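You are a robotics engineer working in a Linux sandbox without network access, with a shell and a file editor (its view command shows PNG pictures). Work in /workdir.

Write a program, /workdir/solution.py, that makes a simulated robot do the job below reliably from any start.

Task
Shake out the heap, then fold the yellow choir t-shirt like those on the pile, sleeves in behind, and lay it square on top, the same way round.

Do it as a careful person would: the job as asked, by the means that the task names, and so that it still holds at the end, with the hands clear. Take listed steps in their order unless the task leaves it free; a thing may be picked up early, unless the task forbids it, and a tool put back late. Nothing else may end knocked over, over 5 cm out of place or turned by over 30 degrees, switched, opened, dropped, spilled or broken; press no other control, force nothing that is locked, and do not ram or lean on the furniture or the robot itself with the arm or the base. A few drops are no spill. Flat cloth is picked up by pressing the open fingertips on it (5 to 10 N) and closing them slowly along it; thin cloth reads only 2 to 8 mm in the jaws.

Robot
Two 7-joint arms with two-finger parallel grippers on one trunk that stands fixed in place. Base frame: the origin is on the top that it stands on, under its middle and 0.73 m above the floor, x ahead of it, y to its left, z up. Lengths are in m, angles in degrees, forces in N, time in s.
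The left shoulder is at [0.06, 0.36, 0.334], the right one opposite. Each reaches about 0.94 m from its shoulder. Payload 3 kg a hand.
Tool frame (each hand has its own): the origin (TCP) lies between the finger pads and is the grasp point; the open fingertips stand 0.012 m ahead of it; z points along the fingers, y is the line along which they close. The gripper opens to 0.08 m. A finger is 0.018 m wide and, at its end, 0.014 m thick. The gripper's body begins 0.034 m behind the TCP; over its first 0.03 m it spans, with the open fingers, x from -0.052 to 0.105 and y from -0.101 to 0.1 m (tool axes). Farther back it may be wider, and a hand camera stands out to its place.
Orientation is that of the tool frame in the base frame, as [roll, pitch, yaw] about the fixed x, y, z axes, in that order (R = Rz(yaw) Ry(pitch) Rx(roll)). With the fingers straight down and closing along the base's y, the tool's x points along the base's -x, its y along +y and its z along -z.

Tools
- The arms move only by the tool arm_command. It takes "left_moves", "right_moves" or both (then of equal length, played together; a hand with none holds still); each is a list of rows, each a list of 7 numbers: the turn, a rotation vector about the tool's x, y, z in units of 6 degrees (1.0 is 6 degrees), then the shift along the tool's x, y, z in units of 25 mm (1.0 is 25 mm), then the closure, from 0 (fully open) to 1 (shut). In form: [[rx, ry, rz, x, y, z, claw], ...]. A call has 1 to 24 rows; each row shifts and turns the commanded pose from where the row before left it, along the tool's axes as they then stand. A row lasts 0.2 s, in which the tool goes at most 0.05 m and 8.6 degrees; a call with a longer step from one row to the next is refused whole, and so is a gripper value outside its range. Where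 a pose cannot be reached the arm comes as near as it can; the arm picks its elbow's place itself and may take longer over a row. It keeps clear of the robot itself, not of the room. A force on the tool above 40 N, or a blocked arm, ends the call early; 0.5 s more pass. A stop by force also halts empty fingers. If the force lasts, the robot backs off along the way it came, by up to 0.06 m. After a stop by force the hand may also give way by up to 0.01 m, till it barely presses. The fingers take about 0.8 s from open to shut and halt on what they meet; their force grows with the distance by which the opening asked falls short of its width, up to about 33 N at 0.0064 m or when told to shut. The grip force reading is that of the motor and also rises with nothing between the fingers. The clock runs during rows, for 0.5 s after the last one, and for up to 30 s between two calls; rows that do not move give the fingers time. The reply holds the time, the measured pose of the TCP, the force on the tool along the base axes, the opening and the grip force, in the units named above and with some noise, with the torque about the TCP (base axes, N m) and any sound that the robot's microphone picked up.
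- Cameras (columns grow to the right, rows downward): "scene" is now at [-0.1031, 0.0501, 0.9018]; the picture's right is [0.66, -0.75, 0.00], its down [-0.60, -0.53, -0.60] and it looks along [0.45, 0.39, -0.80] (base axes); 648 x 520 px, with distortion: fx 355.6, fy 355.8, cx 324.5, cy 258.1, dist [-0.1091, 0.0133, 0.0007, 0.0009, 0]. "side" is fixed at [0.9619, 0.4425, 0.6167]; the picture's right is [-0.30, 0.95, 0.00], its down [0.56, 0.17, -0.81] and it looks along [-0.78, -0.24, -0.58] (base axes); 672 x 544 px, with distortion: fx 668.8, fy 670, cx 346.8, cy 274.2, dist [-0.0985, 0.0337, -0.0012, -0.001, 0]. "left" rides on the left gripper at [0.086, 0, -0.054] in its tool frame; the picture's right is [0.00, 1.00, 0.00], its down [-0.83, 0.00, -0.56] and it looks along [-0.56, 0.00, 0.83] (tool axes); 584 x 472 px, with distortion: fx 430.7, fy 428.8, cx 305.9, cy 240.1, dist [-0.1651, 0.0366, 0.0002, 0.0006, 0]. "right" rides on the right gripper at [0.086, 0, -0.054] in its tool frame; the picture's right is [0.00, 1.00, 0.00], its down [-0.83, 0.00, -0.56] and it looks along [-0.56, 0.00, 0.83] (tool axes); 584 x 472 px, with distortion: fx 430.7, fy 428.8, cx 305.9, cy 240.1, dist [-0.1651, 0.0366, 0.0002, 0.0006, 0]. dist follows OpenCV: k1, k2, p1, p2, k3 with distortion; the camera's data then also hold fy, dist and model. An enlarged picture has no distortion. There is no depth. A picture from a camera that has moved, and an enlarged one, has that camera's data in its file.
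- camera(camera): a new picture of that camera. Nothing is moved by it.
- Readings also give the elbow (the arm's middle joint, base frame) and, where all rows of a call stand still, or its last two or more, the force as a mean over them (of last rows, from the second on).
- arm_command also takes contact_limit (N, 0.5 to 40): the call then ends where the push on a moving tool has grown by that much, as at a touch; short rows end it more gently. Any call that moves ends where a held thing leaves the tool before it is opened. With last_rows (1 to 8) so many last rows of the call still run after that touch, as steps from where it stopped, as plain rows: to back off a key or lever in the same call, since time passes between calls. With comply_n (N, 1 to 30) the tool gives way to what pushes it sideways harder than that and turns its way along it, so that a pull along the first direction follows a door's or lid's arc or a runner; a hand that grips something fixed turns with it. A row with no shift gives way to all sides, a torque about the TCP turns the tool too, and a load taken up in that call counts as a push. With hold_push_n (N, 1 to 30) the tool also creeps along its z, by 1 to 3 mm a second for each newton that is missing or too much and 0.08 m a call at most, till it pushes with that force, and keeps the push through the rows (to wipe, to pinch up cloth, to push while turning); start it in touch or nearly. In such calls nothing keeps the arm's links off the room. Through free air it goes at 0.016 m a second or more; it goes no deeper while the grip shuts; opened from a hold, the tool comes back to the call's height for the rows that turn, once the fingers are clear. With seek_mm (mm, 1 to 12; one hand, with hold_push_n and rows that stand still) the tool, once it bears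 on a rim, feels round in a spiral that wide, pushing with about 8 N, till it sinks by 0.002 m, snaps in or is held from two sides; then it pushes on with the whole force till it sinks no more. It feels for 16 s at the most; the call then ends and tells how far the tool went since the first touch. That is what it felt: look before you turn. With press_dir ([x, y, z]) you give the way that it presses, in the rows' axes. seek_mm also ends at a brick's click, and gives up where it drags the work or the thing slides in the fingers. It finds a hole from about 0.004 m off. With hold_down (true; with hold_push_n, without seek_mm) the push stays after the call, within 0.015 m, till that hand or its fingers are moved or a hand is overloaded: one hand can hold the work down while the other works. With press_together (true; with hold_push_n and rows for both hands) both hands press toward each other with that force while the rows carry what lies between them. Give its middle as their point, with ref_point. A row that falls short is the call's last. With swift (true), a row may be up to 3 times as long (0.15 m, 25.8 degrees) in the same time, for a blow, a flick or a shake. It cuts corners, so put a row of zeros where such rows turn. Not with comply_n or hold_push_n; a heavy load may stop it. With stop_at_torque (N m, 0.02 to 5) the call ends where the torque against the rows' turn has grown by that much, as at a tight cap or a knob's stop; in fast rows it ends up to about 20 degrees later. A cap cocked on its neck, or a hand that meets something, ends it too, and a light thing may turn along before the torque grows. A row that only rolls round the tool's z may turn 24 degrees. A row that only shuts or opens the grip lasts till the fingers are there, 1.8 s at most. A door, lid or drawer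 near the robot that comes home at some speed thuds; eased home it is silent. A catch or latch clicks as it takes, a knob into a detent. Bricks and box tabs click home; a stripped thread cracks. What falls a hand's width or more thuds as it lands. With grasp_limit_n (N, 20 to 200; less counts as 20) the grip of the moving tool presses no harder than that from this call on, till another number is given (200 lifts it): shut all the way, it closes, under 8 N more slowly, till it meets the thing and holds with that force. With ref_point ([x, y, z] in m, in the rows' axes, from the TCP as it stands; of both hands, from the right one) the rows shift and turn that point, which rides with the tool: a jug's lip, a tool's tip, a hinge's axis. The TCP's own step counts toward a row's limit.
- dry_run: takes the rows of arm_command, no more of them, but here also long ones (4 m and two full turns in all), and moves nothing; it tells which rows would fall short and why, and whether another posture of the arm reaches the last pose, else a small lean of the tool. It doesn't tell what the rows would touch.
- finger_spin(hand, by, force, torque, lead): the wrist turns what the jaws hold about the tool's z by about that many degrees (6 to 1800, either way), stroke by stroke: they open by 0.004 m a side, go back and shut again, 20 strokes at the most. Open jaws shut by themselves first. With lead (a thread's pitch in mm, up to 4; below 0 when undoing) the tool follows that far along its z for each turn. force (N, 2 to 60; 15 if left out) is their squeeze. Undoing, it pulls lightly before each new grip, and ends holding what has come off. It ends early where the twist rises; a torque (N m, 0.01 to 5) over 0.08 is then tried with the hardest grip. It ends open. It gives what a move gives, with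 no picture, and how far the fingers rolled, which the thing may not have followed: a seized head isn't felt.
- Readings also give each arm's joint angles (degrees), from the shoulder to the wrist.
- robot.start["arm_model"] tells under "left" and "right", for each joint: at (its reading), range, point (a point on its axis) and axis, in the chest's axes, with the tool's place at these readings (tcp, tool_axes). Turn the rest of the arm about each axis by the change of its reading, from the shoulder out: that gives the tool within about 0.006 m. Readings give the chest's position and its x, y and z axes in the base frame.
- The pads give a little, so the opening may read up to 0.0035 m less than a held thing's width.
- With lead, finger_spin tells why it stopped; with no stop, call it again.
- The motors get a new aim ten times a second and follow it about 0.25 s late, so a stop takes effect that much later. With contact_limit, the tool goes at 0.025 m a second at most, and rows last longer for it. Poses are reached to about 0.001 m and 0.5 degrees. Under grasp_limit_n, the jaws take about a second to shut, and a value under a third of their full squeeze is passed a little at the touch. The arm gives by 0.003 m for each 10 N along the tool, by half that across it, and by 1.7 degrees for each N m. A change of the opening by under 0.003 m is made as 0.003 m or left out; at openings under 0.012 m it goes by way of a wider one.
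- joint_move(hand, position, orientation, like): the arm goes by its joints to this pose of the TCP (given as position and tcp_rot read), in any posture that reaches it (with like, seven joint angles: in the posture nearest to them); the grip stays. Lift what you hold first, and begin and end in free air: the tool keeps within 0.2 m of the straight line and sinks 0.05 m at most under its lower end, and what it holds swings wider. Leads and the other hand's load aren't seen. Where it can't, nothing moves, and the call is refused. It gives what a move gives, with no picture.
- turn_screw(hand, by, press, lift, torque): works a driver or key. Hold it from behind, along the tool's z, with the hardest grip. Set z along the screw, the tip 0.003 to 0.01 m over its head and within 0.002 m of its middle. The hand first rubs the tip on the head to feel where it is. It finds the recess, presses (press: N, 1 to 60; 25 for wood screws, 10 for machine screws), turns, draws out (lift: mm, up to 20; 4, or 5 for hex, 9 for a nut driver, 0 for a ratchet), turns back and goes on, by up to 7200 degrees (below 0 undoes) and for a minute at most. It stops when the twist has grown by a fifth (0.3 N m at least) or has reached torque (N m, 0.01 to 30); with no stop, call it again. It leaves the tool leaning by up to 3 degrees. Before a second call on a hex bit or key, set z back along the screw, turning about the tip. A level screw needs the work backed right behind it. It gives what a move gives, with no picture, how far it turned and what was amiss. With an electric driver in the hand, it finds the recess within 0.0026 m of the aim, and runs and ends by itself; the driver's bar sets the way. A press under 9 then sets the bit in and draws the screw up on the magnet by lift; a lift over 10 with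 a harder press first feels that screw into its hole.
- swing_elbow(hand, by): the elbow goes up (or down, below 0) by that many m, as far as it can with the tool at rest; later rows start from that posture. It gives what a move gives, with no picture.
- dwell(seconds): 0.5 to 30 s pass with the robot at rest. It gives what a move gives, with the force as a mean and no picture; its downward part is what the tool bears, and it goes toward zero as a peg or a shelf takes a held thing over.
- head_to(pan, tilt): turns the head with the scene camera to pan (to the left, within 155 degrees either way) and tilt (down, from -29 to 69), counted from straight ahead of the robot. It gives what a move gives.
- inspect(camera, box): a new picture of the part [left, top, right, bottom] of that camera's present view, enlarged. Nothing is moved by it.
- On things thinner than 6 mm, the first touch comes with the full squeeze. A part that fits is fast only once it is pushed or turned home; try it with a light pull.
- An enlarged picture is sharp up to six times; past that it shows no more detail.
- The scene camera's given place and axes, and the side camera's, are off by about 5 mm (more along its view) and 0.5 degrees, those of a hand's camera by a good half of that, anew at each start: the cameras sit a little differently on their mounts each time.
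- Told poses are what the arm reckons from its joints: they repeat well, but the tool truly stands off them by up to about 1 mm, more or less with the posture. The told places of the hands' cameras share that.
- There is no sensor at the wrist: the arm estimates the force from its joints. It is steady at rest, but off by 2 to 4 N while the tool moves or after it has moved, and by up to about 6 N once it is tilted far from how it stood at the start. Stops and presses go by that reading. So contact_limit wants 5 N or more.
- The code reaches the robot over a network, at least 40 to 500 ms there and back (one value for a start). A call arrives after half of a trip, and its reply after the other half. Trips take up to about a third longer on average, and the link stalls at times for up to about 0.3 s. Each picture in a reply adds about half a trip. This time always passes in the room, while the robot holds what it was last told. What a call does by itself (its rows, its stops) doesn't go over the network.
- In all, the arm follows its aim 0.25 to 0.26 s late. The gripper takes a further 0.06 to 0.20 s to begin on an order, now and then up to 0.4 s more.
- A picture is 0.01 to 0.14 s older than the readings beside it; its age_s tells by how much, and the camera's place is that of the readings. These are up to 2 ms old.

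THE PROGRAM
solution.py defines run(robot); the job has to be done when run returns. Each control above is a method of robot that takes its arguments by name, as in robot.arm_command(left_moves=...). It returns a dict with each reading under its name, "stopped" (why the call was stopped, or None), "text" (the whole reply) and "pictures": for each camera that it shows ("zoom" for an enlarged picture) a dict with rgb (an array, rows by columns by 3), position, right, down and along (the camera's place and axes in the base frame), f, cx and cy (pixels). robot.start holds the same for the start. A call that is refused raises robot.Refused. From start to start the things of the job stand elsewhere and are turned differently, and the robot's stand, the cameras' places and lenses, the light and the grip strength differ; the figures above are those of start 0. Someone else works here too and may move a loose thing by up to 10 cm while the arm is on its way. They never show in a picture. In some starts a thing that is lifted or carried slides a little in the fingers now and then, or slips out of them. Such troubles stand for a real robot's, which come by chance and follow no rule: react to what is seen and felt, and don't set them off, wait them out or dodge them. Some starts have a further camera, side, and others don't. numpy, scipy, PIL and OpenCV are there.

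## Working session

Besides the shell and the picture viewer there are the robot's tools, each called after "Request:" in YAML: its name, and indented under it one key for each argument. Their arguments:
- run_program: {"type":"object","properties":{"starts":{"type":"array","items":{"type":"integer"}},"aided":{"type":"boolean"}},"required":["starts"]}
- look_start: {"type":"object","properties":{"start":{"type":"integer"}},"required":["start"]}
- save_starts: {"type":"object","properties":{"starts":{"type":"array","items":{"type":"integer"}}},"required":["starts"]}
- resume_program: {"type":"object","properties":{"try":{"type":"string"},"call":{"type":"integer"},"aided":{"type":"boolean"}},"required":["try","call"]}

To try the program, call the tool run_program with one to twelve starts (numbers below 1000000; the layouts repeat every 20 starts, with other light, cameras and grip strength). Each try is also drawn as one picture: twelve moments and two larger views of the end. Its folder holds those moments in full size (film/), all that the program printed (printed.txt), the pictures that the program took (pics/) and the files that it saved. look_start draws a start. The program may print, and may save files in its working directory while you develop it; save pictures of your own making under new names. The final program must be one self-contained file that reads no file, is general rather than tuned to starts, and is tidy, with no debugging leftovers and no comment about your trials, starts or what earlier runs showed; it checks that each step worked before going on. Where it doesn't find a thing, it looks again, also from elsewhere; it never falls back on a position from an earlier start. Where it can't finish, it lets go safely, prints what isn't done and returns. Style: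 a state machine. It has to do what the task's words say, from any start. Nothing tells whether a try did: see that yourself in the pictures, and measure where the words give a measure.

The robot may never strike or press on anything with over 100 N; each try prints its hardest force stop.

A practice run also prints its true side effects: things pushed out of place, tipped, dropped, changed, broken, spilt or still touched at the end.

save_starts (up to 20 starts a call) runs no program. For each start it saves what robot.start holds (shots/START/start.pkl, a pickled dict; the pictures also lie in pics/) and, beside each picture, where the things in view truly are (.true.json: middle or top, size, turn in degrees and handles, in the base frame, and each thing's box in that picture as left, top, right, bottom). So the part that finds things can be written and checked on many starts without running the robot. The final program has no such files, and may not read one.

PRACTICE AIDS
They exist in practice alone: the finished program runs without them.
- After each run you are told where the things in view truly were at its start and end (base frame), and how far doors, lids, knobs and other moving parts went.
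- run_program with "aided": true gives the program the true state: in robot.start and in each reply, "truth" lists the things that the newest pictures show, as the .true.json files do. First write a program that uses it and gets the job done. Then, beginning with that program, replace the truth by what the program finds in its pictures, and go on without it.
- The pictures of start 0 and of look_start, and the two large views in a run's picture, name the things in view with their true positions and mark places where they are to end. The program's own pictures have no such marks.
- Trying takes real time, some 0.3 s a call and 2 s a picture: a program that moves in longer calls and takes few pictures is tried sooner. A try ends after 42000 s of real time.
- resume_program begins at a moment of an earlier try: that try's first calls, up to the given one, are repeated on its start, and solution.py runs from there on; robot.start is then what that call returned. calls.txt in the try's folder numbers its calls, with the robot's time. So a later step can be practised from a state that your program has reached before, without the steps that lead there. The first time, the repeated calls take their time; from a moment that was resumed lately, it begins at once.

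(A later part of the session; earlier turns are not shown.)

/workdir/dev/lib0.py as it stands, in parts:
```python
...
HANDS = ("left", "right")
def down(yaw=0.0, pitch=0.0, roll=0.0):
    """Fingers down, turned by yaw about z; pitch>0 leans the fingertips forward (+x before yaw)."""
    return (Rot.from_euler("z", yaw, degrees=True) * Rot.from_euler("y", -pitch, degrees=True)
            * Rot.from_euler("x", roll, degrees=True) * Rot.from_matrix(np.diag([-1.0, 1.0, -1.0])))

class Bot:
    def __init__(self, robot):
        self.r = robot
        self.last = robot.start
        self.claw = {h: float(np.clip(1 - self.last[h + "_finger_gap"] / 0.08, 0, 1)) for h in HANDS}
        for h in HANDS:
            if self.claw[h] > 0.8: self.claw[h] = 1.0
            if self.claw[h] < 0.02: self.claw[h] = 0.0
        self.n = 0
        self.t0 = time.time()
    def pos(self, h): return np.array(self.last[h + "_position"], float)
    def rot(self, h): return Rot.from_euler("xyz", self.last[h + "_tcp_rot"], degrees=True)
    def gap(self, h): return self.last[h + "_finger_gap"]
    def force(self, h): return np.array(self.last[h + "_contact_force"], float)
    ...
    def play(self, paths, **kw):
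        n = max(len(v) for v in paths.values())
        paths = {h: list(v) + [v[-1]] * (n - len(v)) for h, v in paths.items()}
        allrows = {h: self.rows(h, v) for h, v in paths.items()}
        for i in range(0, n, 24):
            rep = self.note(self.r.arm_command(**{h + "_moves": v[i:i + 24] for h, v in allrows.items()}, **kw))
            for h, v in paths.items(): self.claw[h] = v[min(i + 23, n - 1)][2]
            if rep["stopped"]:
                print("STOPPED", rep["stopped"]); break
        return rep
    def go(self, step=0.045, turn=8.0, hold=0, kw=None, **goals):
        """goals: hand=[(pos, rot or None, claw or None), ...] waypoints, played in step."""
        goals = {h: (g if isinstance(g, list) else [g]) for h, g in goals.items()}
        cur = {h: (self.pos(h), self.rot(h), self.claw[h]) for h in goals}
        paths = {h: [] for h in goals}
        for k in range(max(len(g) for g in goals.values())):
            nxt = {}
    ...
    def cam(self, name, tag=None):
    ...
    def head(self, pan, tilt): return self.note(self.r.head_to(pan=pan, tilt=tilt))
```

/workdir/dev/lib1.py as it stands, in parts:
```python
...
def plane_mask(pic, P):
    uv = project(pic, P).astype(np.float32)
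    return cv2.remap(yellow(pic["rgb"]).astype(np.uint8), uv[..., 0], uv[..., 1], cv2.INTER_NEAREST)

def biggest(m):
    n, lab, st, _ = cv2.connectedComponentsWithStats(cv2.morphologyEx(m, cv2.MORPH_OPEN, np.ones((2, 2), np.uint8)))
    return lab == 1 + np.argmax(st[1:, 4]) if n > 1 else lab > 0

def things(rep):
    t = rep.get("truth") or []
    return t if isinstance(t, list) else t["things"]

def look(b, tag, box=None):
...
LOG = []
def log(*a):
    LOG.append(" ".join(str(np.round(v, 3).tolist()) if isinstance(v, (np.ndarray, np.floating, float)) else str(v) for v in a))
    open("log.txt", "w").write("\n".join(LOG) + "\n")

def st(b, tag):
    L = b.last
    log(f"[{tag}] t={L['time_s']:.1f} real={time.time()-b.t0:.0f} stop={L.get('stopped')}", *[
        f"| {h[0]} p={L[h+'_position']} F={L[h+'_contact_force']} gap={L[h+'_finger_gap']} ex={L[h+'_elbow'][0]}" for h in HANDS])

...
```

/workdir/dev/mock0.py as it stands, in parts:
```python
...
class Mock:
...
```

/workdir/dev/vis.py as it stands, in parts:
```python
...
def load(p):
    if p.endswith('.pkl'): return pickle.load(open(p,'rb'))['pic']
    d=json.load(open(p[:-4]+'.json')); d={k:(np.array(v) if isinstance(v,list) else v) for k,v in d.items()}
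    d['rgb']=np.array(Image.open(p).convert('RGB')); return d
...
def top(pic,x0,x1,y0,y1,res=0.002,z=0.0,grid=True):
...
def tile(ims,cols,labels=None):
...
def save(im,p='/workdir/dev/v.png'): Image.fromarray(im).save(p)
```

View /workdir/dev/v.png

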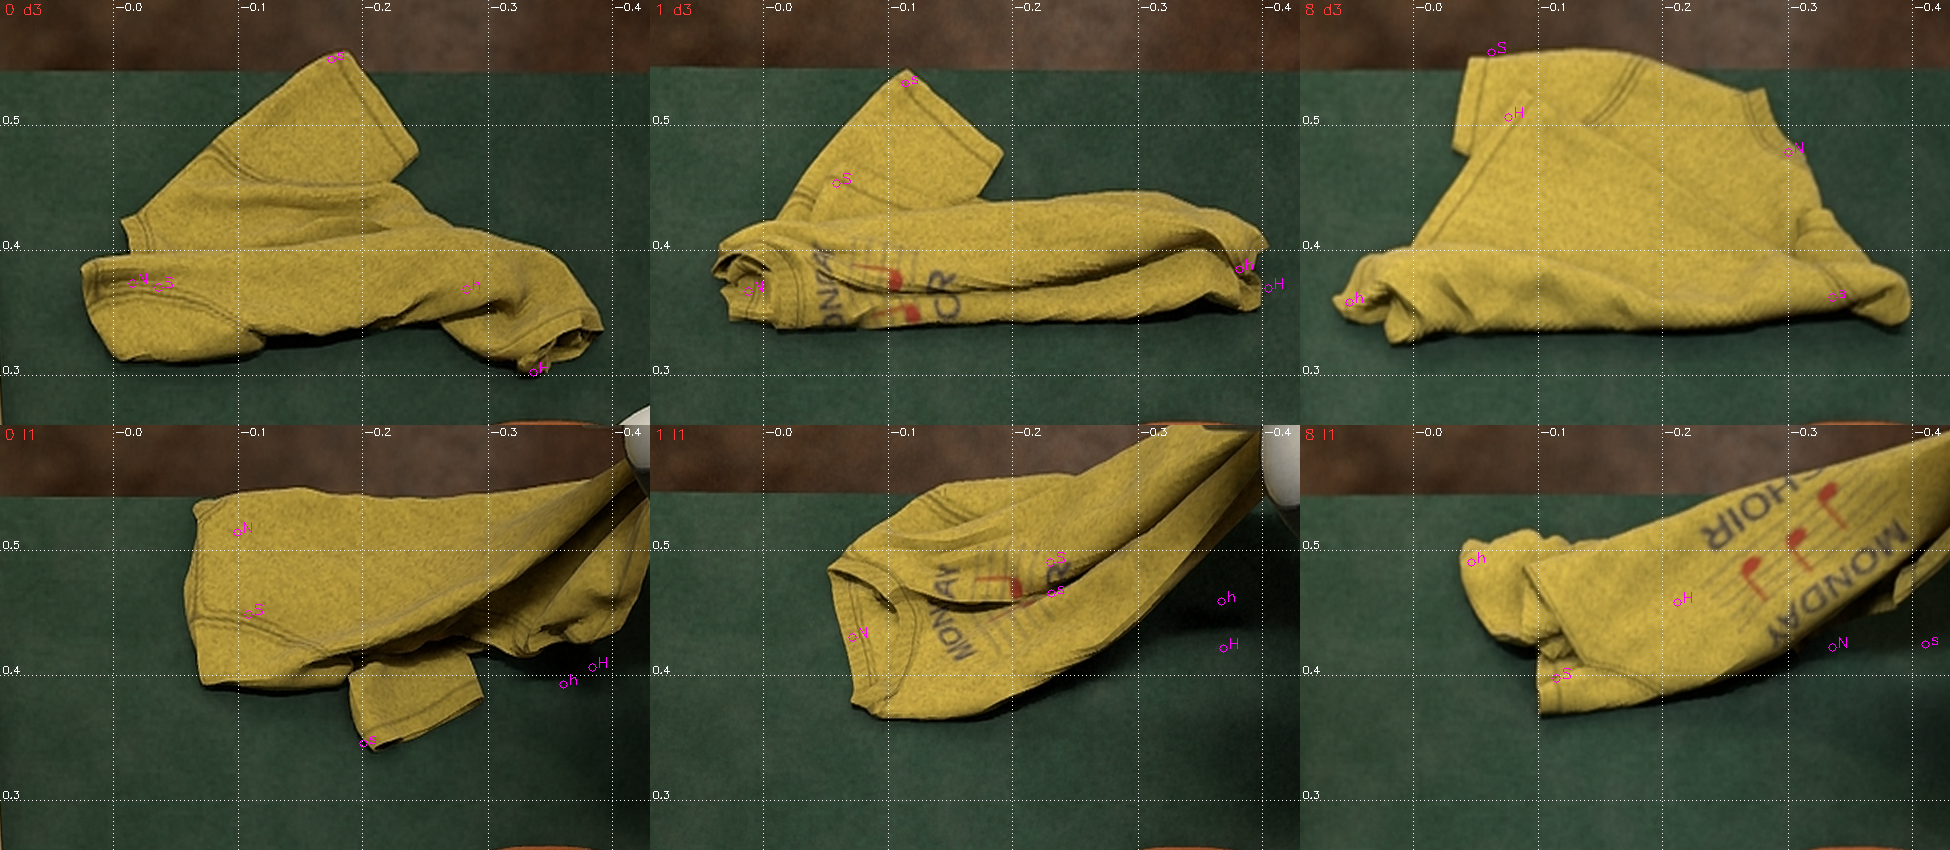

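```bash
cd /workdir; python3 - <<'EOF'
s=open('dev/lib0.py').read()
s=s.replace("""        self.n = 0
""","""        self.n = 0
        self.cmd = {h: (self.mpos(h), self.mrot(h)) for h in HANDS}
""")
s=s.replace("""    def pos(self, h): return np.array(self.last[h + "_position"], float)
    def rot(self, h):""","""    def pos(self, h): return self.cmd[h][0]
    def rot(self, h): return self.cmd[h][1]
    def mpos(self, h): return np.array(self.last[h + "_position"], float)
    def mrot(self, h):""")
s=s.replace("""            for h, v in paths.items(): self.claw[h] = v[min(i + 23, n - 1)][2]
            if rep["stopped"]:
                print("STOPPED", rep["stopped"]); break
""","""            for h, v in paths.items():
                w = v[min(i + 23, n - 1)]
                self.claw[h] = w[2]; self.cmd[h] = (np.array(w[0], float), w[1])
                err = np.linalg.norm(self.mpos(h) - w[0]); er = np.degrees((self.mrot(h).inv() * w[1]).magnitude())
                if err > 0.008 or er > 3: log("   short", h, np.array(w[0], float), self.mpos(h), er, [l for l in rep["text"].split("\\n") if ":" not in l or len(l) > 90])
                if rep["stopped"] or "hold_push_n" in kw: self.cmd[h] = (self.mpos(h), self.mrot(h))
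            if rep["stopped"]:
                log("STOPPED", rep["stopped"]); break
""")
open('dev/lib0.py','w').write(s)
EOF
cat > dev/e4.py <<'EOF'

Z = np.array([0, 0, 1.0])
def v3(p, z): return np.array([p[0], p[1], z], float)
def unit(v): return np.asarray(v, float) / np.linalg.norm(v)
def lean(d, ang): return Rot.from_rotvec(np.cross(Z, unit(v3(d, 0))) * np.radians(ang))
def deg(d): return np.degrees(np.arctan2(d[1], d[0]))
def jaw(h, d):
    """yaw that closes along d"""
    c = -90 if h == "left" else 75
    return (deg(d) - 90 - c + 90) % 180 - 90 + c
SH = {"left": np.array([0.06, 0.36]), "right": np.array([0.06, -0.36])}
def reach(h, p, yaw):
    d = np.asarray(p[:2]) - SH[h]; r = np.linalg.norm(d)
    ang = np.interp(r, [0.19, 0.30, 0.72, 0.90], [25, 0, 0, -35]) - np.interp(np.hypot(r, max(p[2] - 0.12, 0) * 1.0), [0.66, 0.9], [0, 35]) * (p[2] > 0.3)
    return lean(d, max(ang, -50)) * down(yaw)
def W(h, p, yaw, c=None): return (np.array(p, float), reach(h, p, yaw), c)

def pinch(b, T, V, push=False, op=None, lift=0.05, tag="p"):
    """T: hand -> (xy, closing direction pointing out of the cloth)"""
    op = op or V["open"]; c0 = 1 - op / 0.08
    yaw = {h: jaw(h, d) for h, (p, d) in T.items()}
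    pin = V["pin"] and not push
    P = {h: np.array(p[:2]) + (unit(d[:2]) * op / 2 * 0 if pin else 0) for h, (p, d) in T.items()}
    zt = 0.02 if push else V["z"]
    way = {h: [W(h, v3(P[h], max(0.09, min(b.pos(h)[2], 0.14))), yaw[h], c0), W(h, v3(P[h], 0.035), yaw[h], c0), W(h, v3(P[h], zt + 0.005), yaw[h], c0), W(h, v3(P[h], zt), yaw[h], c0)] for h in T}
    b.go(step=0.1, turn=20, kw=dict(swift=True), **{h: w[:1] for h, w in way.items()})
    b.go(**{h: w[1:] for h, w in way.items()}); st(b, tag + " touch")
    n = V["n"]
    paths = {}
    for h, (p, d) in T.items():
        d = unit(v3(d, 0))
        q = b.pos(h).copy()
        if not push: q[2] += np.clip((b.force(h)[2] - 7) / 3300, -0.002, 0.008)
        paths[h] = [(q + (-d * op / 2 * (i + 1) / n if pin else np.cross(d, Z) * 0.0004 * (i + 1)), b.rot(h), c0 + (1 - c0) * (i + 1) / n) for i in range(n)]
        if push: paths[h] = [(q, b.rot(h), c0)] * 3 + paths[h]
        paths[h] += [(paths[h][-1][0] + np.cross(d, Z) * 0.0004 * i, b.rot(h), 1.0) for i in (1, 2)]
    b.play(paths, **(dict(hold_push_n=7) if push else {})); st(b, tag + " shut")
    for h in T: b.cam(h, tag)
    if lift:
        b.go(**{h: (b.pos(h) + Z * lift, None) for h in T}); st(b, tag + " up")
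    return all(b.gap(h) > 0.0006 for h in T)

def shake(b, hs, amp=0.1, n=2):
    b.play({h: [(b.pos(h) + [0, 0, dz], b.rot(h), 1.0) for dz in [-amp, -amp, 0, 0] * n] for h in hs}, swift=True)

BOX = [240, 200, 540, 440]
def own(b, tag, box=BOX):
    pic = look(b, tag, box)
    if b.truth is None: pic = look(b, tag + "w")
    return np.array(b.truth["own_corners"] + [b.truth["neck"]]), pic

def cloth_pts(pic, ymax):
    X, Y = np.meshgrid(np.arange(0.05, 0.62, 0.002), np.arange(-0.55, ymax, 0.002), indexing="ij")
    m = biggest(plane_mask(pic, np.stack([X, Y, np.full_like(X, 0.004)], -1)))
    return np.stack([X[m], Y[m]], -1)

def inward(P, p):
    return unit(P[np.linalg.norm(P - p[:2], axis=1) < 0.06].mean(0) - p[:2])

def run(robot):
    b = Bot(robot)
    x0 = round(robot.start["left_position"][0], 3)
    V = {0.331: dict(open=0.03, z=0.013, n=4, pin=False, inn=0.008), 0.449: dict(open=0.045, z=0.013, n=5, pin=False, inn=0.008),
         0.364: dict(open=0.03, z=0.013, n=4, pin=True, inn=0.004), 0.372: dict(open=0.045, z=0.013, n=5, pin=True, inn=0.004),
         0.414: dict(open=0.025, z=0.013, n=3, pin=False, inn=0.016), 0.398: dict(open=0.04, z=0.013, n=2, pin=False, inn=0.016)}[x0]
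    log(V)
    T = things(robot.start)
    heap = [t for t in T if t["name"].startswith("yellow")][0]
    pile = [t for t in T if t["name"].startswith("folded")][0]
    ymax = pile["centre"][1] - 0.095 - 0.115 * abs(np.cos(np.radians(pile["yaw"]))) - 0.012
    b.head(0, 56)
    S = np.array(heap["own_corners"][2][:2]); d = unit(S - heap["centre"][:2])
    b.go(left=(v3(S, 0.2), down(jaw("left", [d[1], -d[0]])), 0.3), right=([0.47, -0.42, 0.25], down(45), 0.3))
    if not pinch(b, {"left": (S - d * 0.008, np.array([d[1], -d[0]]))}, V, push=True, op=0.05, lift=0, tag="g1"): return
    b.go(left=[W("left", v3(S, 0.45), -90), W("left", [0.40, -0.2, 0.66], -90)], step=0.09, turn=15, kw=dict(swift=True))
    shake(b, ["left"]); st(b, "shaken")
    K, _ = own(b, "h0", None)
    ln = 0.66 - K[:, 2].min(); low = int(np.argmin(K[:4, 2])); log("hang", ln, low)
    b.go(left=[W("left", [0.40, -0.27, ln], -90), W("left", [0.40, -0.27 + 0.72 * ln, 0.45 * ln], -90)]); st(b, "laid")
    K, pic = own(b, "l0")
    d = inward(cloth_pts(pic, ymax), K[low])
    if not pinch(b, {"right": (K[low, :2] + d * V["inn"], -d)}, V, tag="g2"): return
    def two(way, **kw):
        b.go(left=[W("left", [x, yc + half, z], -90) for x, yc, z, half in way], right=[W("right", [x, yc - half, z], 90) for x, yc, z, half in way], **kw)
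    half = (ln - 0.035) / 2
    two([(0.5, -0.17, 0.42, half - 0.02), (0.6, -0.17, 0.42, half)]); st(b, "diag")
    shake(b, HANDS, n=1)
    own(b, "d0", None)
    two([(0.62, -0.17, 0.13, half), (0.45, -0.17, 0.09, half)])
    b.go(left=[W("left", [0.22, -0.17 + half - 0.07, 0.06], -90), (None, None, 0.4), W("left", [0.3, 0.12, 0.2], -90)],
         right=[W("right", [0.36, -0.17 - half - 0.04, 0.07], 90)]); st(b, "dragged")
    K, pic = own(b, "d1")
    k = 3 if low == 0 else 2
    log("sleeve", k)
    P = cloth_pts(pic, ymax); d = inward(P, K[k]); g = K[k, :2] + d * V["inn"]
    while g[0] > 0.525: g = g + d * 0.003 + [-0.001, 0]
    if not pinch(b, {"left": (g, -d)}, V, tag="g3"): return
    a = np.array([0.259, -0.966]); n = np.array([0.966, 0.259])
    yO = min(0.02, ymax - 0.03); O = np.array([(0.305 - 0.259 * yO) / 0.966, yO])
    def at(u, v, z): return v3(O + n * u + a * v, z)
    def side(way, **kw):
        b.go(left=[W("left", w[0], -75, w[2] if len(w) > 2 else None) for w in way], right=[W("right", w[1], 105, w[2] if len(w) > 2 else None) for w in way], **kw)
    def lay(tag):
        side([(at(0.12, 0.13, 0.46), at(0.12, 0.40, 0.40)), (at(0.24, 0.125, 0.48), at(0.24, 0.40, 0.40))]); st(b, tag + " up")
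        shake(b, HANDS, n=1)
        own(b, tag + "h", None)
        side([(at(0.26, 0.125, 0.2), at(0.26, 0.40, 0.12)), (at(0.1, 0.12, 0.10), at(0.16, 0.40, 0.07)), (at(-0.185, 0.12, 0.075), at(-0.12, 0.40, 0.04))]); st(b, tag + " dragged")
    def away():
        b.go(left=[(None, None, 0.45), (b.pos("left") + Z * 0.07, None), W("left", [0.40, 0.22, 0.25], -75)], right=[(None, None, 0.45), (b.pos("right") + Z * 0.07, None), W("right", [0.42, -0.58, 0.2], 105)])
    def far(K):
        ks = 2 + int(K[3, :2] @ n > K[2, :2] @ n); kh = int(K[1, :2] @ n > K[0, :2] @ n)
        ax = unit((K[0, :2] + K[1, :2]) / 2 - K[4, :2]); nn = np.array([-ax[1], ax[0]])
        gs = K[ks, :2] + ax * 0.018 - nn * (V["inn"] + 0.004); gh = K[kh, :2] - ax * 0.012 - nn * V["inn"]
        while gs[0] > 0.528: gs = gs - nn * 0.003
        while gh[0] > 0.528: gh = gh - nn * 0.003
        return gs, gh, ax, nn
    lay("a"); away(); st(b, "flat1")
    K, pic = own(b, "f1"); own(b, "f1z", [280, 240, 500, 416])
    gs, gh, ax, nn = far(K)
    if not pinch(b, {"left": (gs, nn), "right": (gh, nn)}, V, tag="g4"): return
    lay("b"); own(b, "f2")
    def arc(u, v, th, sgn, w=0.092):
        rho = abs(u) - w
        return at(sgn * (w + rho * np.cos(np.radians(th))), v, 0.022 + rho * np.sin(np.radians(th)) * 0.9)
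    side([(arc(0.215, 0.12, th, -1), arc(0.135, 0.40, th, -1)) for th in (70, 100, 130, 160, 180)], step=0.03); st(b, "fold1")
    own(b, "f3"); away()
    K, pic = own(b, "f4"); own(b, "f4z", [280, 240, 500, 416])
    gs, gh, ax, nn = far(K)
    if not pinch(b, {"left": (gs, nn), "right": (gh, nn)}, V, lift=0, tag="g5"): return
    O, a, n = K[4, :2], ax, nn
    us, vs, uh, vh = (gs - O) @ n, (gs - O) @ a, (gh - O) @ n, (gh - O) @ a
    log("far", us, vs, uh, vh)
    side([(arc(us, vs, th, 1), arc(uh, vh, th, 1)) for th in (30, 60, 90, 120, 150, 180)], step=0.03); st(b, "fold2")
    own(b, "f5"); away()
    own(b, "f6"); own(b, "f6z", [280, 240, 500, 416]); st(b, "end")
EOF
cat dev/lib0.py dev/lib1.py dev/e4.py > solution.py; cd /tmp/m; cat > t.py <<'EOF'
import sys; sys.path[:0]=['/workdir','/workdir/dev']
import solution as S, mock0, numpy as np
flat=np.array([[0.26,-0.43,0],[0.55,-0.35,0],[0.57,-0.04,0],[0.09,-0.17,0],[0.31,0,0]])
KS={'h0':np.array([[.4,-.2,.2],[.4,-.2,.3],[.4,-.2,.66],[.4,-.2,.3],[.4,-.2,.5]]),'l0':np.array([[.4,-.27,0]]*5),'d1':np.array([[.5,-.1,0]]*5)}
S.own=lambda b,tag,box=None:(KS.get(tag,flat),None)
S.cloth_pts=lambda *a:None
S.inward=lambda P,p:np.array([-0.3,0.95])
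for n in (0,2,3,6):
    m=mock0.Mock(n); S.LOG.clear(); S.run(m); print(n,m.t)
print('\n'.join(l[:150] for l in S.LOG if 'short' in l))
EOF
python3 t.py
```

```text
0 91.3
2 92.50000000000001
3 91.7
6 92.10000000000001
```

Request:
run_program:
  starts: [0,2,3,6,1,8]
  aided: true

```text
start 0: the program ran to its end; ended at 120 s after 60 calls; force stops 0; side effects: none; picture: runs/005_start0/film.png
truly, at the start (base frame, m): yellow choir t-shirt middle [0.422, 0.481, 0.03], its own corners (two of the hem, then the upper outer ends) [[0.432, 0.512, 0.002], [0.444, 0.454, 0.002], [0.433, 0.37, 0.001], [0.373, 0.517, 0.001]], the middle of its top edge [0.415, 0.463, 0.052], 20% lying open; folded choir t-shirt middle [0.306, 0.203, 0.037], turned 95.0 degrees; folded choir t-shirt middle [0.303, 0.199, 0.016], turned 93.0 degrees; shirt board middle [0.307, 0.202, 0.003], turned 94.0 degrees
truly, at the end (base frame, m): yellow choir t-shirt middle [0.391, -0.165, 0.008], its own corners (two of the hem, then the upper outer ends) [[0.564, -0.329, -0.016], [0.404, -0.391, 0.011], [0.395, -0.077, 0.005], [0.486, -0.075, 0.011]], the middle of its top edge [0.298, 0.002, 0.002], 61% lying open; folded choir t-shirt middle [0.306, 0.203, 0.037], turned 95.0 degrees; folded choir t-shirt middle [0.303, 0.199, 0.016], turned 93.0 degrees; shirt board middle [0.307, 0.202, 0.003], turned 94.0 degrees
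truly, parts that move: brown master box left lid wing turns from 90 (shut) to 0 (open) degrees: 0 at the start, 0 to 0 on the way, 0 at the end; brown master box left back ear turns from 90 (shut) to 0 (open) degrees: 0 at the start, 0 to 0 on the way, 0 at the end

start 2: the program ran to its end; ended at 77 s after 40 calls; force stops 0; side effects: none; picture: runs/005_start2/film.png
truly, at the start (base frame, m): yellow choir t-shirt middle [0.428, 0.459, 0.03], its own corners (two of the hem, then the upper outer ends) [[0.418, 0.428, 0.002], [0.406, 0.486, 0.002], [0.417, 0.57, 0.001], [0.477, 0.423, 0.001]], the middle of its top edge [0.435, 0.477, 0.052], 19% lying open; folded choir t-shirt middle [0.319, 0.236, 0.037], turned 85.0 degrees; folded choir t-shirt middle [0.318, 0.239, 0.016], turned 84.0 degrees; shirt board middle [0.32, 0.235, 0.003], turned 84.0 degrees
truly, at the end (base frame, m): yellow choir t-shirt middle [0.307, -0.365, 0.023], its own corners (two of the hem, then the upper outer ends) [[0.338, -0.425, 0.003], [0.236, -0.439, 0.015], [0.287, -0.313, 0.001], [0.31, -0.432, 0.03]], the middle of its top edge [0.267, -0.37, 0.059], 19% lying open; folded choir t-shirt middle [0.319, 0.236, 0.037], turned 85.0 degrees; folded choir t-shirt middle [0.318, 0.239, 0.016], turned 84.0 degrees; shirt board middle [0.32, 0.235, 0.003], turned 84.0 degrees

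start 3: the program ran to its end; ended at 32 s after 16 calls; force stops 1, the hardest at 40 N; side effects: choir tee is still touched; picture: runs/005_start3/film.png
truly, at the start (base frame, m): yellow choir t-shirt middle [0.42, 0.464, 0.033], its own corners (two of the hem, then the upper outer ends) [[0.485, 0.467, 0.002], [0.429, 0.469, 0.001], [0.392, 0.562, 0.001], [0.477, 0.387, 0.006]], the middle of its top edge [0.338, 0.47, 0.002], 20% lying open; folded choir t-shirt middle [0.376, 0.177, 0.037], turned 94.0 degrees; folded choir t-shirt middle [0.372, 0.174, 0.016], turned 92.0 degrees; shirt board middle [0.376, 0.176, 0.003], turned 93.0 degrees
truly, at the end (base frame, m): yellow choir t-shirt middle [0.397, -0.268, 0.278], its own corners (two of the hem, then the upper outer ends) [[0.431, -0.227, 0.277], [0.436, -0.258, 0.35], [0.4, -0.254, 0.424], [0.423, -0.286, 0.048]], the middle of its top edge [0.445, -0.251, 0.207], 9% lying open
truly, parts that move: brown master box left back ear turns from 90 (shut) to 0 (open) degrees: 0 at the start, 0 to 0 on the way, 0 at the end; brown master box left side turns from 90 (shut) to 0 (open) degrees: 0 at the start, 0 to 0 on the way, 0 at the end; brown master box left lid wing turns from 90 (shut) to 0 (open) degrees: 0 at the start, 0 to 0 on the way, 0 at the end; brown master box back wall turns from 90 (shut) to 0 (open) degrees: -0 at the start, -0 to -0 on the way, -0 at the end; brown master box left front ear turns from 90 (shut) to 0 (open) degrees: -0 at the start, -0 to -0 on the way, -0 at the end

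start 6: the program crashed; ended at 21 s after 11 calls; force stops 0; side effects: choir tee is still touched; picture: runs/005_start6/film.png
truly, at the start (base frame, m): yellow choir t-shirt middle [0.43, 0.476, 0.033], its own corners (two of the hem, then the upper outer ends) [[0.365, 0.473, 0.002], [0.42, 0.471, 0.001], [0.458, 0.378, 0.001], [0.373, 0.554, 0.006]], the middle of its top edge [0.512, 0.47, 0.002], 20% lying open; folded choir t-shirt middle [0.359, 0.227, 0.037], turned 100.0 degrees; folded choir t-shirt middle [0.356, 0.22, 0.016], turned 98.0 degrees; shirt board middle [0.359, 0.226, 0.003], turned 99.0 degrees
truly, at the end (base frame, m): yellow choir t-shirt middle [0.403, -0.225, 0.277], its own corners (two of the hem, then the upper outer ends) [[0.382, -0.31, 0.275], [0.388, -0.258, 0.336], [0.404, -0.263, 0.422], [0.355, -0.182, 0.054]], the middle of its top edge [0.397, -0.283, 0.2], 11% lying open
truly, parts that move: brown master box left back ear turns from 90 (shut) to 0 (open) degrees: 0 at the start, 0 to 0 on the way, 0 at the end
solution.py:200: RuntimeWarning: Mean of empty slice.
  return unit(P[np.linalg.norm(P - p[:2], axis=1) < 0.06].mean(0) - p[:2])
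  ret = um.true_divide(
Traceback (most recent call last):
  File "solution.py", line 224, in run
    if not pinch(b, {"right": (K[low, :2] + d * V["inn"], -d)}, V, tag="g2"): return
           ~~~~~^^^^^^^^^^^^^^^^^^^^^^^^^^^^^^^^^^^^^^^^^^^^^^^^^^^^^^^^^^^^
  File "solution.py", line 167, in pinch
    way = {h: [W(h, v3(P[h], max(0.09, min(b.pos(h)[2], 0.14))), yaw[h], c0), W(h, v3(P[h], 0.035), yaw[h], c0), W(h, v3(P[h], zt + 0.005), yaw[h], c0), W(h, v3(P[h], zt), yaw[h], c0)] for h in T}
               ~^^^^^^^^^^^^^^^^^^^^^^^^^^^^^^^^^^^^^^^^^^^^^^^^^^^^^^^^^^^^
  File "solution.py", line 158, in W
    def W(h, p, yaw, c=None): return (np.array(p, float), reach(h, p, yaw), c)
                                                          ~~~~~^^^^^^^^^^^
  File "solution.py", line 157, in reach
    return lean(d, max(ang, -50)) * down(yaw)
                                    ~~~~^^^^^
  File "solution.py", line 10, in down
    return (Rot.from_euler("z", yaw, degrees=True) * Rot.from_euler("y", -pitch, degrees=True)
            ~~~~~~~~~~~~~~~~~~~~~~~~~~~~~~~~~~~~~~~^~~~~~~~~~~~~~~~~~~~~~~~~~~~~~~~~~~~~~~~~~~
  File "scipy/spatial/transform/_rotation.pyx", line 2692, in scipy.spatial.transform._rotation.Rotation.__mul__
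  File "scipy/spatial/transform/_rotation.pyx", line 870, in scipy.spatial.transform._rotation.Rotation.__init__
ValueError: Found zero norm quaternions in `quat`.

start 1: the program ran to its end; ended at 61 s after 27 calls; force stops 0; side effects: choir tee is still touched; picture: runs/005_start1/film.png
truly, at the start (base frame, m): yellow choir t-shirt middle [0.422, 0.481, 0.03], its own corners (two of the hem, then the upper outer ends) [[0.432, 0.512, 0.002], [0.444, 0.454, 0.002], [0.433, 0.37, 0.001], [0.373, 0.517, 0.001]], the middle of its top edge [0.415, 0.463, 0.052], 20% lying open; folded choir t-shirt middle [0.349, 0.22, 0.037], turned 98.0 degrees; folded choir t-shirt middle [0.346, 0.213, 0.016], turned 96.0 degrees; shirt board middle [0.349, 0.218, 0.003], turned 97.0 degrees
truly, at the end (base frame, m): yellow choir t-shirt middle [0.342, -0.219, 0.009], its own corners (two of the hem, then the upper outer ends) [[0.378, -0.438, 0.048], [0.416, -0.226, 0.002], [0.248, -0.008, 0.02], [0.559, -0.253, 0.002]], the middle of its top edge [0.384, -0.062, 0.002], 56% lying open

start 8: the program ran to its end; ended at 32 s after 16 calls; force stops 0; side effects: choir tee is still touched; picture: runs/005_start8/film.png
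truly, at the start (base frame, m): yellow choir t-shirt middle [0.42, 0.464, 0.033], its own corners (two of the hem, then the upper outer ends) [[0.485, 0.467, 0.002], [0.429, 0.469, 0.001], [0.392, 0.562, 0.001], [0.477, 0.387, 0.006]], the middle of its top edge [0.338, 0.47, 0.002], 20% lying open; folded choir t-shirt middle [0.335, 0.221, 0.037], turned 98.0 degrees; folded choir t-shirt middle [0.332, 0.214, 0.016], turned 97.0 degrees; shirt board middle [0.336, 0.22, 0.003], turned 98.0 degrees
truly, at the end (base frame, m): yellow choir t-shirt middle [0.402, -0.255, 0.244], its own corners (two of the hem, then the upper outer ends) [[0.398, -0.191, 0.253], [0.426, -0.224, 0.314], [0.402, -0.254, 0.426], [0.451, -0.297, 0.007]], the middle of its top edge [0.414, -0.192, 0.186], 11% lying open
truly, parts that move: brown master box left back ear turns from 90 (shut) to 0 (open) degrees: 0 at the start, 0 to 0 on the way, 0 at the end; brown master box left side turns from 90 (shut) to 0 (open) degrees: 0 at the start, 0 to 0 on the way, 0 at the end; brown master box left front ear turns from 90 (shut) to 0 (open) degrees: -0 at the start, -0 to -0 on the way, -0 at the end
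```

```bash
cd /workdir; cat > dev/lg.py <<'EOF'
import sys,re
for f in sys.argv[1:]:
    print('==',f)
    for l in open(f):
        l=l.rstrip()
        if ' own ' in l: continue
        m=re.match(r'\[(.*?)\] t=(\S+) real=(\S+) stop=(.*?) \| l p=\[(.*?)\] F=\[(.*?)\] gap=(\S+) ex=(\S+) \| r p=\[(.*?)\] F=\[(.*?)\] gap=(\S+) ex=(\S+)',l)
        if m:
            g=m.groups(); z=lambda s:s.split(',')[2].strip()
            print(f"{g[0]} {g[1]} L z{z(g[4])} F{z(g[5])} g{float(g[6])*1000:.1f} R z{z(g[8])} F{z(g[9])} g{float(g[10])*1000:.1f}",end='; ')
        else: print('\n'+l[:260])
    print()
EOF
python3 dev/lg.py runs/005_start*/log.txt
```

```text
== runs/005_start0/log.txt

{'open': 0.03, 'z': 0.013, 'n': 4, 'pin': False, 'inn': 0.008}
g1 touch 8.5 L z0.0195 F1.6 g50.2 R z0.2498 F0.6 g55.1; g1 shut 12.4 L z0.0163 F7.3 g3.8 R z0.2498 F0.6 g55.1; shaken 18.8 L z0.6604 F-0.2 g3.8 R z0.2499 F0.9 g55.1; 
hang 0.476 0
laid 22.9 L z0.2126 F1.7 g3.8 R z0.2499 F-0.4 g55.1; g2 touch 26.4 L z0.213 F-0.7 g3.8 R z0.0162 F7.4 g29.7; g2 shut 33.8 L z0.2129 F-0.6 g3.8 R z0.0164 F9.4 g7.3; g2 up 35.8 L z0.2129 F-0.6 g3.8 R z0.0633 F-0.9 g3.8; diag 38.9 L z0.4192 F0.1 g3.8 R z0.4202 F0.7 g3.8; dragged 48.8 L z0.1991 F0.0 g48.3 R z0.0716 F-0.6 g3.8; 
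sleeve 3
g3 touch 52.8 L z0.0151 F6.4 g30.5 R z0.071 F1.4 g3.8; g3 shut 55.6 L z0.015 F4.2 g1.9 R z0.071 F1.5 g3.8; g3 up 57.2 L z0.0624 F-0.3 g1.9 R z0.071 F1.5 g3.8; a up 60.6 L z0.4789 F-0.4 g1.9 R z0.4006 F1.2 g3.8; a dragged 67.9 L z0.0758 F1.1 g1.9 R z0.0409 F1.1 g3.8; flat1 72.8 L z0.2481 F-0.6 g43.7 R z0.2008 F-1.0 g43.7; g4 touch 77.2 L z0.0151 F4.7 g29.7 R z0.0154 F1.7 g30.2; g4 shut 79.8 L z0.0153 F8.0 g1.9 R z0.0149 F6.5 g2.4; g4 up 82.5 L z0.0618 F-0.1 g1.9 R z0.0621 F-0.2 g2.4; b up 86.0 L z0.4783 F0.1 g1.9 R z0.4008 F1.1 g2.4; b dragged 93.9 L z0.076 F0.8 g1.9 R z0.0408 F0.7 g2.4; fold1 98.4 L z0.0218 F-0.3 g1.9 R z0.0231 F1.1 g2.4; g5 touch 108.2 L z0.0143 F4.5 g29.4 R z0.0152 F3.2 g29.7; g5 shut 110.5 L z0.0144 F6.9 g2.4 R z0.0152 F5.6 g3.5; 
far 0.191 0.155 0.075 0.396

   short left [0.347, -0.146, 0.022] [0.444, -0.097, 0.108] 0.374 ['left hand out of reach, approached as far as the arm can: row 6 (row 6: the arm would meet the other arm; short by 0.012 m and 0.0 degrees)']

   short right [0.558, -0.311, 0.022] [0.543, -0.32, 0.014] 0.332 ['left hand out of reach, approached as far as the arm can: row 6 (row 6: the arm would meet the other arm; short by 0.012 m and 0.0 degrees)']
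fold2 113.4 L z0.1082 F-0.1 g2.4 R z0.0145 F17.0 g3.5; 
   short left [0.4, 0.22, 0.25] [0.498, 0.268, 0.334] 0.332 []

   short right [0.42, -0.58, 0.2] [0.405, -0.588, 0.186] 0.347 []
end 119.5 L z0.334 F0.4 g43.7 R z0.1859 F0.4 g43.5; 
== runs/005_start1/log.txt

{'open': 0.025, 'z': 0.013, 'n': 3, 'pin': False, 'inn': 0.016}
g1 touch 8.0 L z0.0206 F1.7 g49.6 R z0.25 F0.4 g56.2; g1 shut 16.8 L z0.0164 F5.7 g5.2 R z0.25 F0.5 g56.2; shaken 23.3 L z0.6591 F-1.6 g5.2 R z0.2499 F0.9 g56.2; 
hang 0.482 0
laid 27.5 L z0.2151 F-0.5 g5.2 R z0.2497 F0.9 g56.2; g2 touch 31.1 L z0.2153 F-0.3 g5.2 R z0.0161 F7.9 g25.2; g2 shut 33.8 L z0.2152 F-0.3 g5.2 R z0.0164 F8.1 g2.2; g2 up 35.4 L z0.2152 F-0.2 g5.2 R z0.0632 F0.3 g2.2; diag 38.8 L z0.4176 F-0.9 g5.2 R z0.4205 F0.2 g1.9; dragged 47.3 L z0.1986 F-0.9 g47.4 R z0.0709 F1.3 g1.9; 
sleeve 3
g3 touch 52.1 L z0.0169 F8.3 g24.4 R z0.0714 F0.1 g1.9; g3 shut 59.1 L z0.0158 F6.2 g0.0 R z0.0714 F-0.1 g1.9; g3 up 60.7 L z0.0622 F-0.4 g0.0 R z0.0713 F-0.1 g1.9; 
== runs/005_start2/log.txt

{'open': 0.045, 'z': 0.013, 'n': 5, 'pin': False, 'inn': 0.008}
g1 touch 8.0 L z0.0202 F2.1 g49.7 R z0.2503 F0.7 g55.6; g1 shut 13.2 L z0.0167 F9.8 g3.9 R z0.2502 F0.8 g55.6; shaken 19.7 L z0.658 F0.1 g3.8 R z0.2502 F0.7 g55.6; 
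hang 0.465 0
laid 23.7 L z0.2067 F0.0 g3.8 R z0.25 F1.6 g55.6; g2 touch 27.8 L z0.2072 F1.6 g3.8 R z0.0187 F18.4 g44.0; g2 shut 30.9 L z0.2071 F1.5 g3.8 R z0.0198 F11.3 g5.5; g2 up 32.4 L z0.2071 F0.5 g3.8 R z0.0663 F-0.2 g5.5; diag 35.8 L z0.4181 F0.9 g3.8 R z0.4202 F0.1 g5.3; dragged 44.8 L z0.1972 F-0.3 g47.7 R z0.0707 F0.9 g5.3; 
sleeve 3

   short left [0.358, -0.455, 0.14] [0.335, -0.249, 0.159] 21.149 ['left hand out of reach, approached as far as the arm can: row 4 (row 4: the arm would meet the other arm; short by 0.015 m and 2.0 degrees)']

   short left [0.358, -0.455, 0.013] [0.342, -0.226, 0.034] 21.149 []
g3 touch 48.9 L z0.0344 F-0.1 g44.8 R z0.0708 F0.4 g5.3; 
   short left [0.356, -0.453, 0.011] [0.341, -0.224, 0.032] 21.143 []
g3 shut 51.5 L z0.0325 F-0.4 g2.5 R z0.0708 F0.3 g5.3; 
   short left [0.356, -0.453, 0.061] [0.337, -0.232, 0.082] 21.149 []
g3 up 52.8 L z0.0815 F-0.2 g2.5 R z0.0708 F0.5 g5.3; 
   short left [0.575, -0.039, 0.48] [0.487, -0.039, 0.436] 15.409 ['stopped in row 11 (left hand): the held thing left the tool; the commanded pose is now the measured one']

   short right [0.646, -0.304, 0.4] [0.491, -0.357, 0.324] 3.803 ['stopped in row 11 (left hand): the held thing left the tool; the commanded pose is now the measured one']

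STOPPED stopped in row 11 (left hand): the held thing left the tool; the commanded pose is now the measured one
a up 55.7 L z0.4358 F0.3 g0.0 R z0.3241 F-1.0 g4.9; a dragged 62.9 L z0.0743 F-2.1 g0.0 R z0.0402 F3.9 g4.9; flat1 68.0 L z0.2488 F1.3 g44.2 R z0.1992 F-0.3 g44.0; 
   short left [0.281, -0.334, 0.14] [0.312, -0.185, 0.169] 0.786 ['left hand out of reach, approached as far as the arm can: row 5 (row 5: the arm would meet the other arm; short by 0.059 m and 0.0 degrees)']

   short right [0.326, -0.416, 0.14] [0.341, -0.444, 0.149] 1.233 ['left hand out of reach, approached as far as the arm can: row 5 (row 5: the arm would meet the other arm; short by 0.059 m and 0.0 degrees)']

   short left [0.281, -0.334, 0.013] [0.313, -0.184, 0.042] 0.622 []

   short right [0.326, -0.416, 0.013] [0.343, -0.444, 0.022] 1.186 []
g4 touch 73.0 L z0.042 F0.5 g44.2 R z0.0221 F1.0 g44.0; 
   short left [0.282, -0.336, 0.011] [0.313, -0.187, 0.04] 0.622 []

   short right [0.327, -0.419, 0.011] [0.343, -0.447, 0.02] 1.231 []
g4 shut 75.8 L z0.0401 F-0.3 g0.0 R z0.0204 F1.2 g0.0; 
   short left [0.282, -0.336, 0.061] [0.313, -0.187, 0.09] 0.642 []

   short right [0.327, -0.419, 0.061] [0.342, -0.446, 0.07] 1.231 []
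g4 up 77.4 L z0.0898 F-1.8 g0.0 R z0.0702 F0.3 g0.0; 
== runs/005_start3/log.txt

{'open': 0.03, 'z': 0.013, 'n': 4, 'pin': True, 'inn': 0.004}
g1 touch 8.1 L z0.0196 F0.2 g49.9 R z0.2498 F-3.0 g55.0; g1 shut 16.5 L z0.0163 F6.7 g6.7 R z0.2498 F-3.0 g55.0; shaken 22.7 L z0.6587 F-0.9 g6.4 R z0.2496 F-0.8 g55.0; 
hang 0.371 3

   short left [0.4, -0.003, 0.167] [0.397, -0.253, 0.438] 17.735 ['left hand out of reach, approached as far as the arm can: row 6 (row 6: the arm would meet the other arm; short by 0.029 m and 1.0 degrees)']
laid 24.7 L z0.4384 F0.2 g6.4 R z0.2496 F-0.5 g55.0; g2 touch 30.0 L z0.4391 F0.5 g6.1 R z0.0127 F-1.9 g30.1; 
   short right [0.461, -0.336, 0.011] [0.447, -0.334, 0.013] 0.104 ['stopped in row 2 (right hand): the force on the tool passed its limit at 40 N (the readings are from after the stop); the commanded pose is now the measured one']

STOPPED stopped in row 2 (right hand): the force on the tool passed its limit at 40 N (the readings are from after the stop); the commanded pose is now the measured one
g2 shut 30.9 L z0.4392 F0.9 g6.1 R z0.0128 F-2.0 g21.1; g2 up 32.1 L z0.4391 F0.1 g6.1 R z0.0625 F-3.4 g0.0; 
== runs/005_start6/log.txt

{'open': 0.045, 'z': 0.013, 'n': 5, 'pin': True, 'inn': 0.004}
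g1 touch 8.9 L z0.0207 F-0.2 g50.5 R z0.2501 F0.2 g55.9; g1 shut 12.4 L z0.0157 F7.2 g5.3 R z0.2501 F0.2 g55.9; shaken 18.7 L z0.6586 F-0.8 g5.3 R z0.2497 F0.0 g55.9; 
hang 0.389 3

   short left [0.4, 0.01, 0.175] [0.401, -0.257, 0.436] 17.677 ['left hand out of reach, approached as far as the arm can: row 6 (row 6: the arm would meet the other arm; short by 0.01 m and 0.0 degrees)']
laid 20.7 L z0.4365 F-0.9 g5.3 R z0.2496 F0.1 g55.9; 
== runs/005_start8/log.txt

{'open': 0.04, 'z': 0.013, 'n': 2, 'pin': False, 'inn': 0.016}
g1 touch 8.0 L z0.0202 F0.2 g50.2 R z0.2494 F-0.6 g55.1; g1 shut 15.6 L z0.0156 F7.2 g7.3 R z0.2494 F-0.6 g55.1; shaken 21.7 L z0.656 F-1.9 g6.9 R z0.2496 F0.0 g55.1; 
hang 0.388 3

   short left [0.4, 0.009, 0.175] [0.4, -0.256, 0.445] 17.944 ['left hand out of reach, approached as far as the arm can: row 6 (row 6: the arm would meet the other arm; short by 0.024 m and 1.0 degrees)']
laid 23.6 L z0.4452 F-0.2 g6.9 R z0.2495 F-0.1 g55.1; g2 touch 29.2 L z0.4452 F-1.8 g5.3 R z0.0125 F2.8 g39.9; g2 shut 30.8 L z0.4452 F-1.8 g5.3 R z0.0126 F5.6 g0.0; g2 up 31.9 L z0.4451 F-1.5 g5.3 R z0.0604 F0.8 g0.0; 
```

```bash
cd /workdir/dev; cat >> vis.py <<'EOF'
def shot(path,x0=0.06,x1=0.62,y0=-0.50,y1=0.10,res=0.001,z=0.003,grid=True):
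    D=pickle.load(open(path,'rb'))
    im=top(D['pic'],x0,x1,y0,y1,res=res,z=z,grid=grid)
    for T in [t for t in (D.get('truth') or []) if t['name'].startswith('yellow')]:
        for k,p in enumerate(T['own_corners']+[T['neck']]):
            c=(int((y1-p[1])/res),int((x1-p[0])/res)); cv2.circle(im,c,3,(255,0,255),1); cv2.putText(im,'HhSsN'[k],(c[0]+5,c[1]),0,0.5,(255,0,255),1)
    return im
EOF
grep own ../runs/005_start0/log.txt; python3 -c "
from vis import *
L=['d1','f1','f2','f3','f4','f6']
save(tile([shot(f'../runs/005_start0/{t}.pkl') for t in L],3,L))
"
```

```text
h0 own [[0.443, -0.177, 0.184], [0.413, -0.22, 0.344], [0.4, -0.219, 0.659], [0.415, -0.143, 0.23]] neck [0.473, -0.196, 0.471] open 0.1
l0 own [[0.479, -0.239, 0.002], [0.415, -0.118, 0.028], [0.399, 0.054, 0.202], [0.423, -0.182, 0.001]] neck [0.487, 0.056, 0.04] open 0.32
d0 own [[0.601, -0.391, 0.411], [0.579, -0.184, 0.241], [0.599, 0.032, 0.409], [0.603, -0.241, 0.129]] neck [0.639, -0.012, 0.241] open 0.18
d1 own [[0.361, -0.431, 0.062], [0.429, -0.202, 0.002], [0.169, -0.04, 0.018], [0.557, -0.223, 0.002]] neck [0.393, -0.032, 0.002] open 0.58
ah own [[0.647, -0.305, 0.391], [0.635, -0.314, 0.125], [0.56, -0.052, 0.029], [0.59, -0.054, 0.46]] neck [0.535, -0.009, 0.25] open 0.16
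f1 own [[0.257, -0.405, 0.018], [0.527, -0.386, 0.008], [0.565, -0.061, -0.02], [0.168, -0.168, 0.007]] neck [0.351, -0.069, 0.002] open 0.8
f1z own [[0.257, -0.405, 0.018], [0.527, -0.386, 0.008], [0.565, -0.061, -0.02], [0.168, -0.168, 0.007]] neck [0.351, -0.069, 0.002] open 0.8
bh own [[0.643, -0.288, 0.105], [0.649, -0.316, 0.39], [0.608, -0.055, 0.433], [0.547, -0.078, 0.053]] neck [0.569, 0.04, 0.266] open 0.14
f2 own [[0.552, -0.327, 0.011], [0.299, -0.408, 0.03], [0.206, -0.156, 0.04], [0.537, -0.033, 0.001]] neck [0.286, -0.004, 0.002] open 0.82
f3 own [[0.553, -0.327, 0.011], [0.37, -0.39, 0.013], [0.383, -0.079, 0.005], [0.537, -0.033, 0.001]] neck [0.286, -0.003, 0.002] open 0.64
f4 own [[0.553, -0.327, 0.011], [0.367, -0.393, 0.011], [0.384, -0.079, 0.005], [0.537, -0.033, 0.001]] neck [0.286, -0.003, 0.002] open 0.66
f4z own [[0.553, -0.327, 0.011], [0.367, -0.393, 0.011], [0.384, -0.079, 0.005], [0.537, -0.033, 0.001]] neck [0.286, -0.003, 0.002] open 0.66
f5 own [[0.556, -0.334, -0.006], [0.404, -0.391, 0.011], [0.395, -0.077, 0.005], [0.452, -0.082, 0.082]] neck [0.298, 0.002, 0.002] open 0.57
f6 own [[0.564, -0.329, -0.016], [0.404, -0.391, 0.011], [0.395, -0.077, 0.005], [0.486, -0.075, 0.011]] neck [0.298, 0.002, 0.002] open 0.61
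f6z own [[0.564, -0.329, -0.016], [0.404, -0.391, 0.011], [0.395, -0.077, 0.005], [0.486, -0.075, 0.011]] neck [0.298, 0.002, 0.002] open 0.61
```

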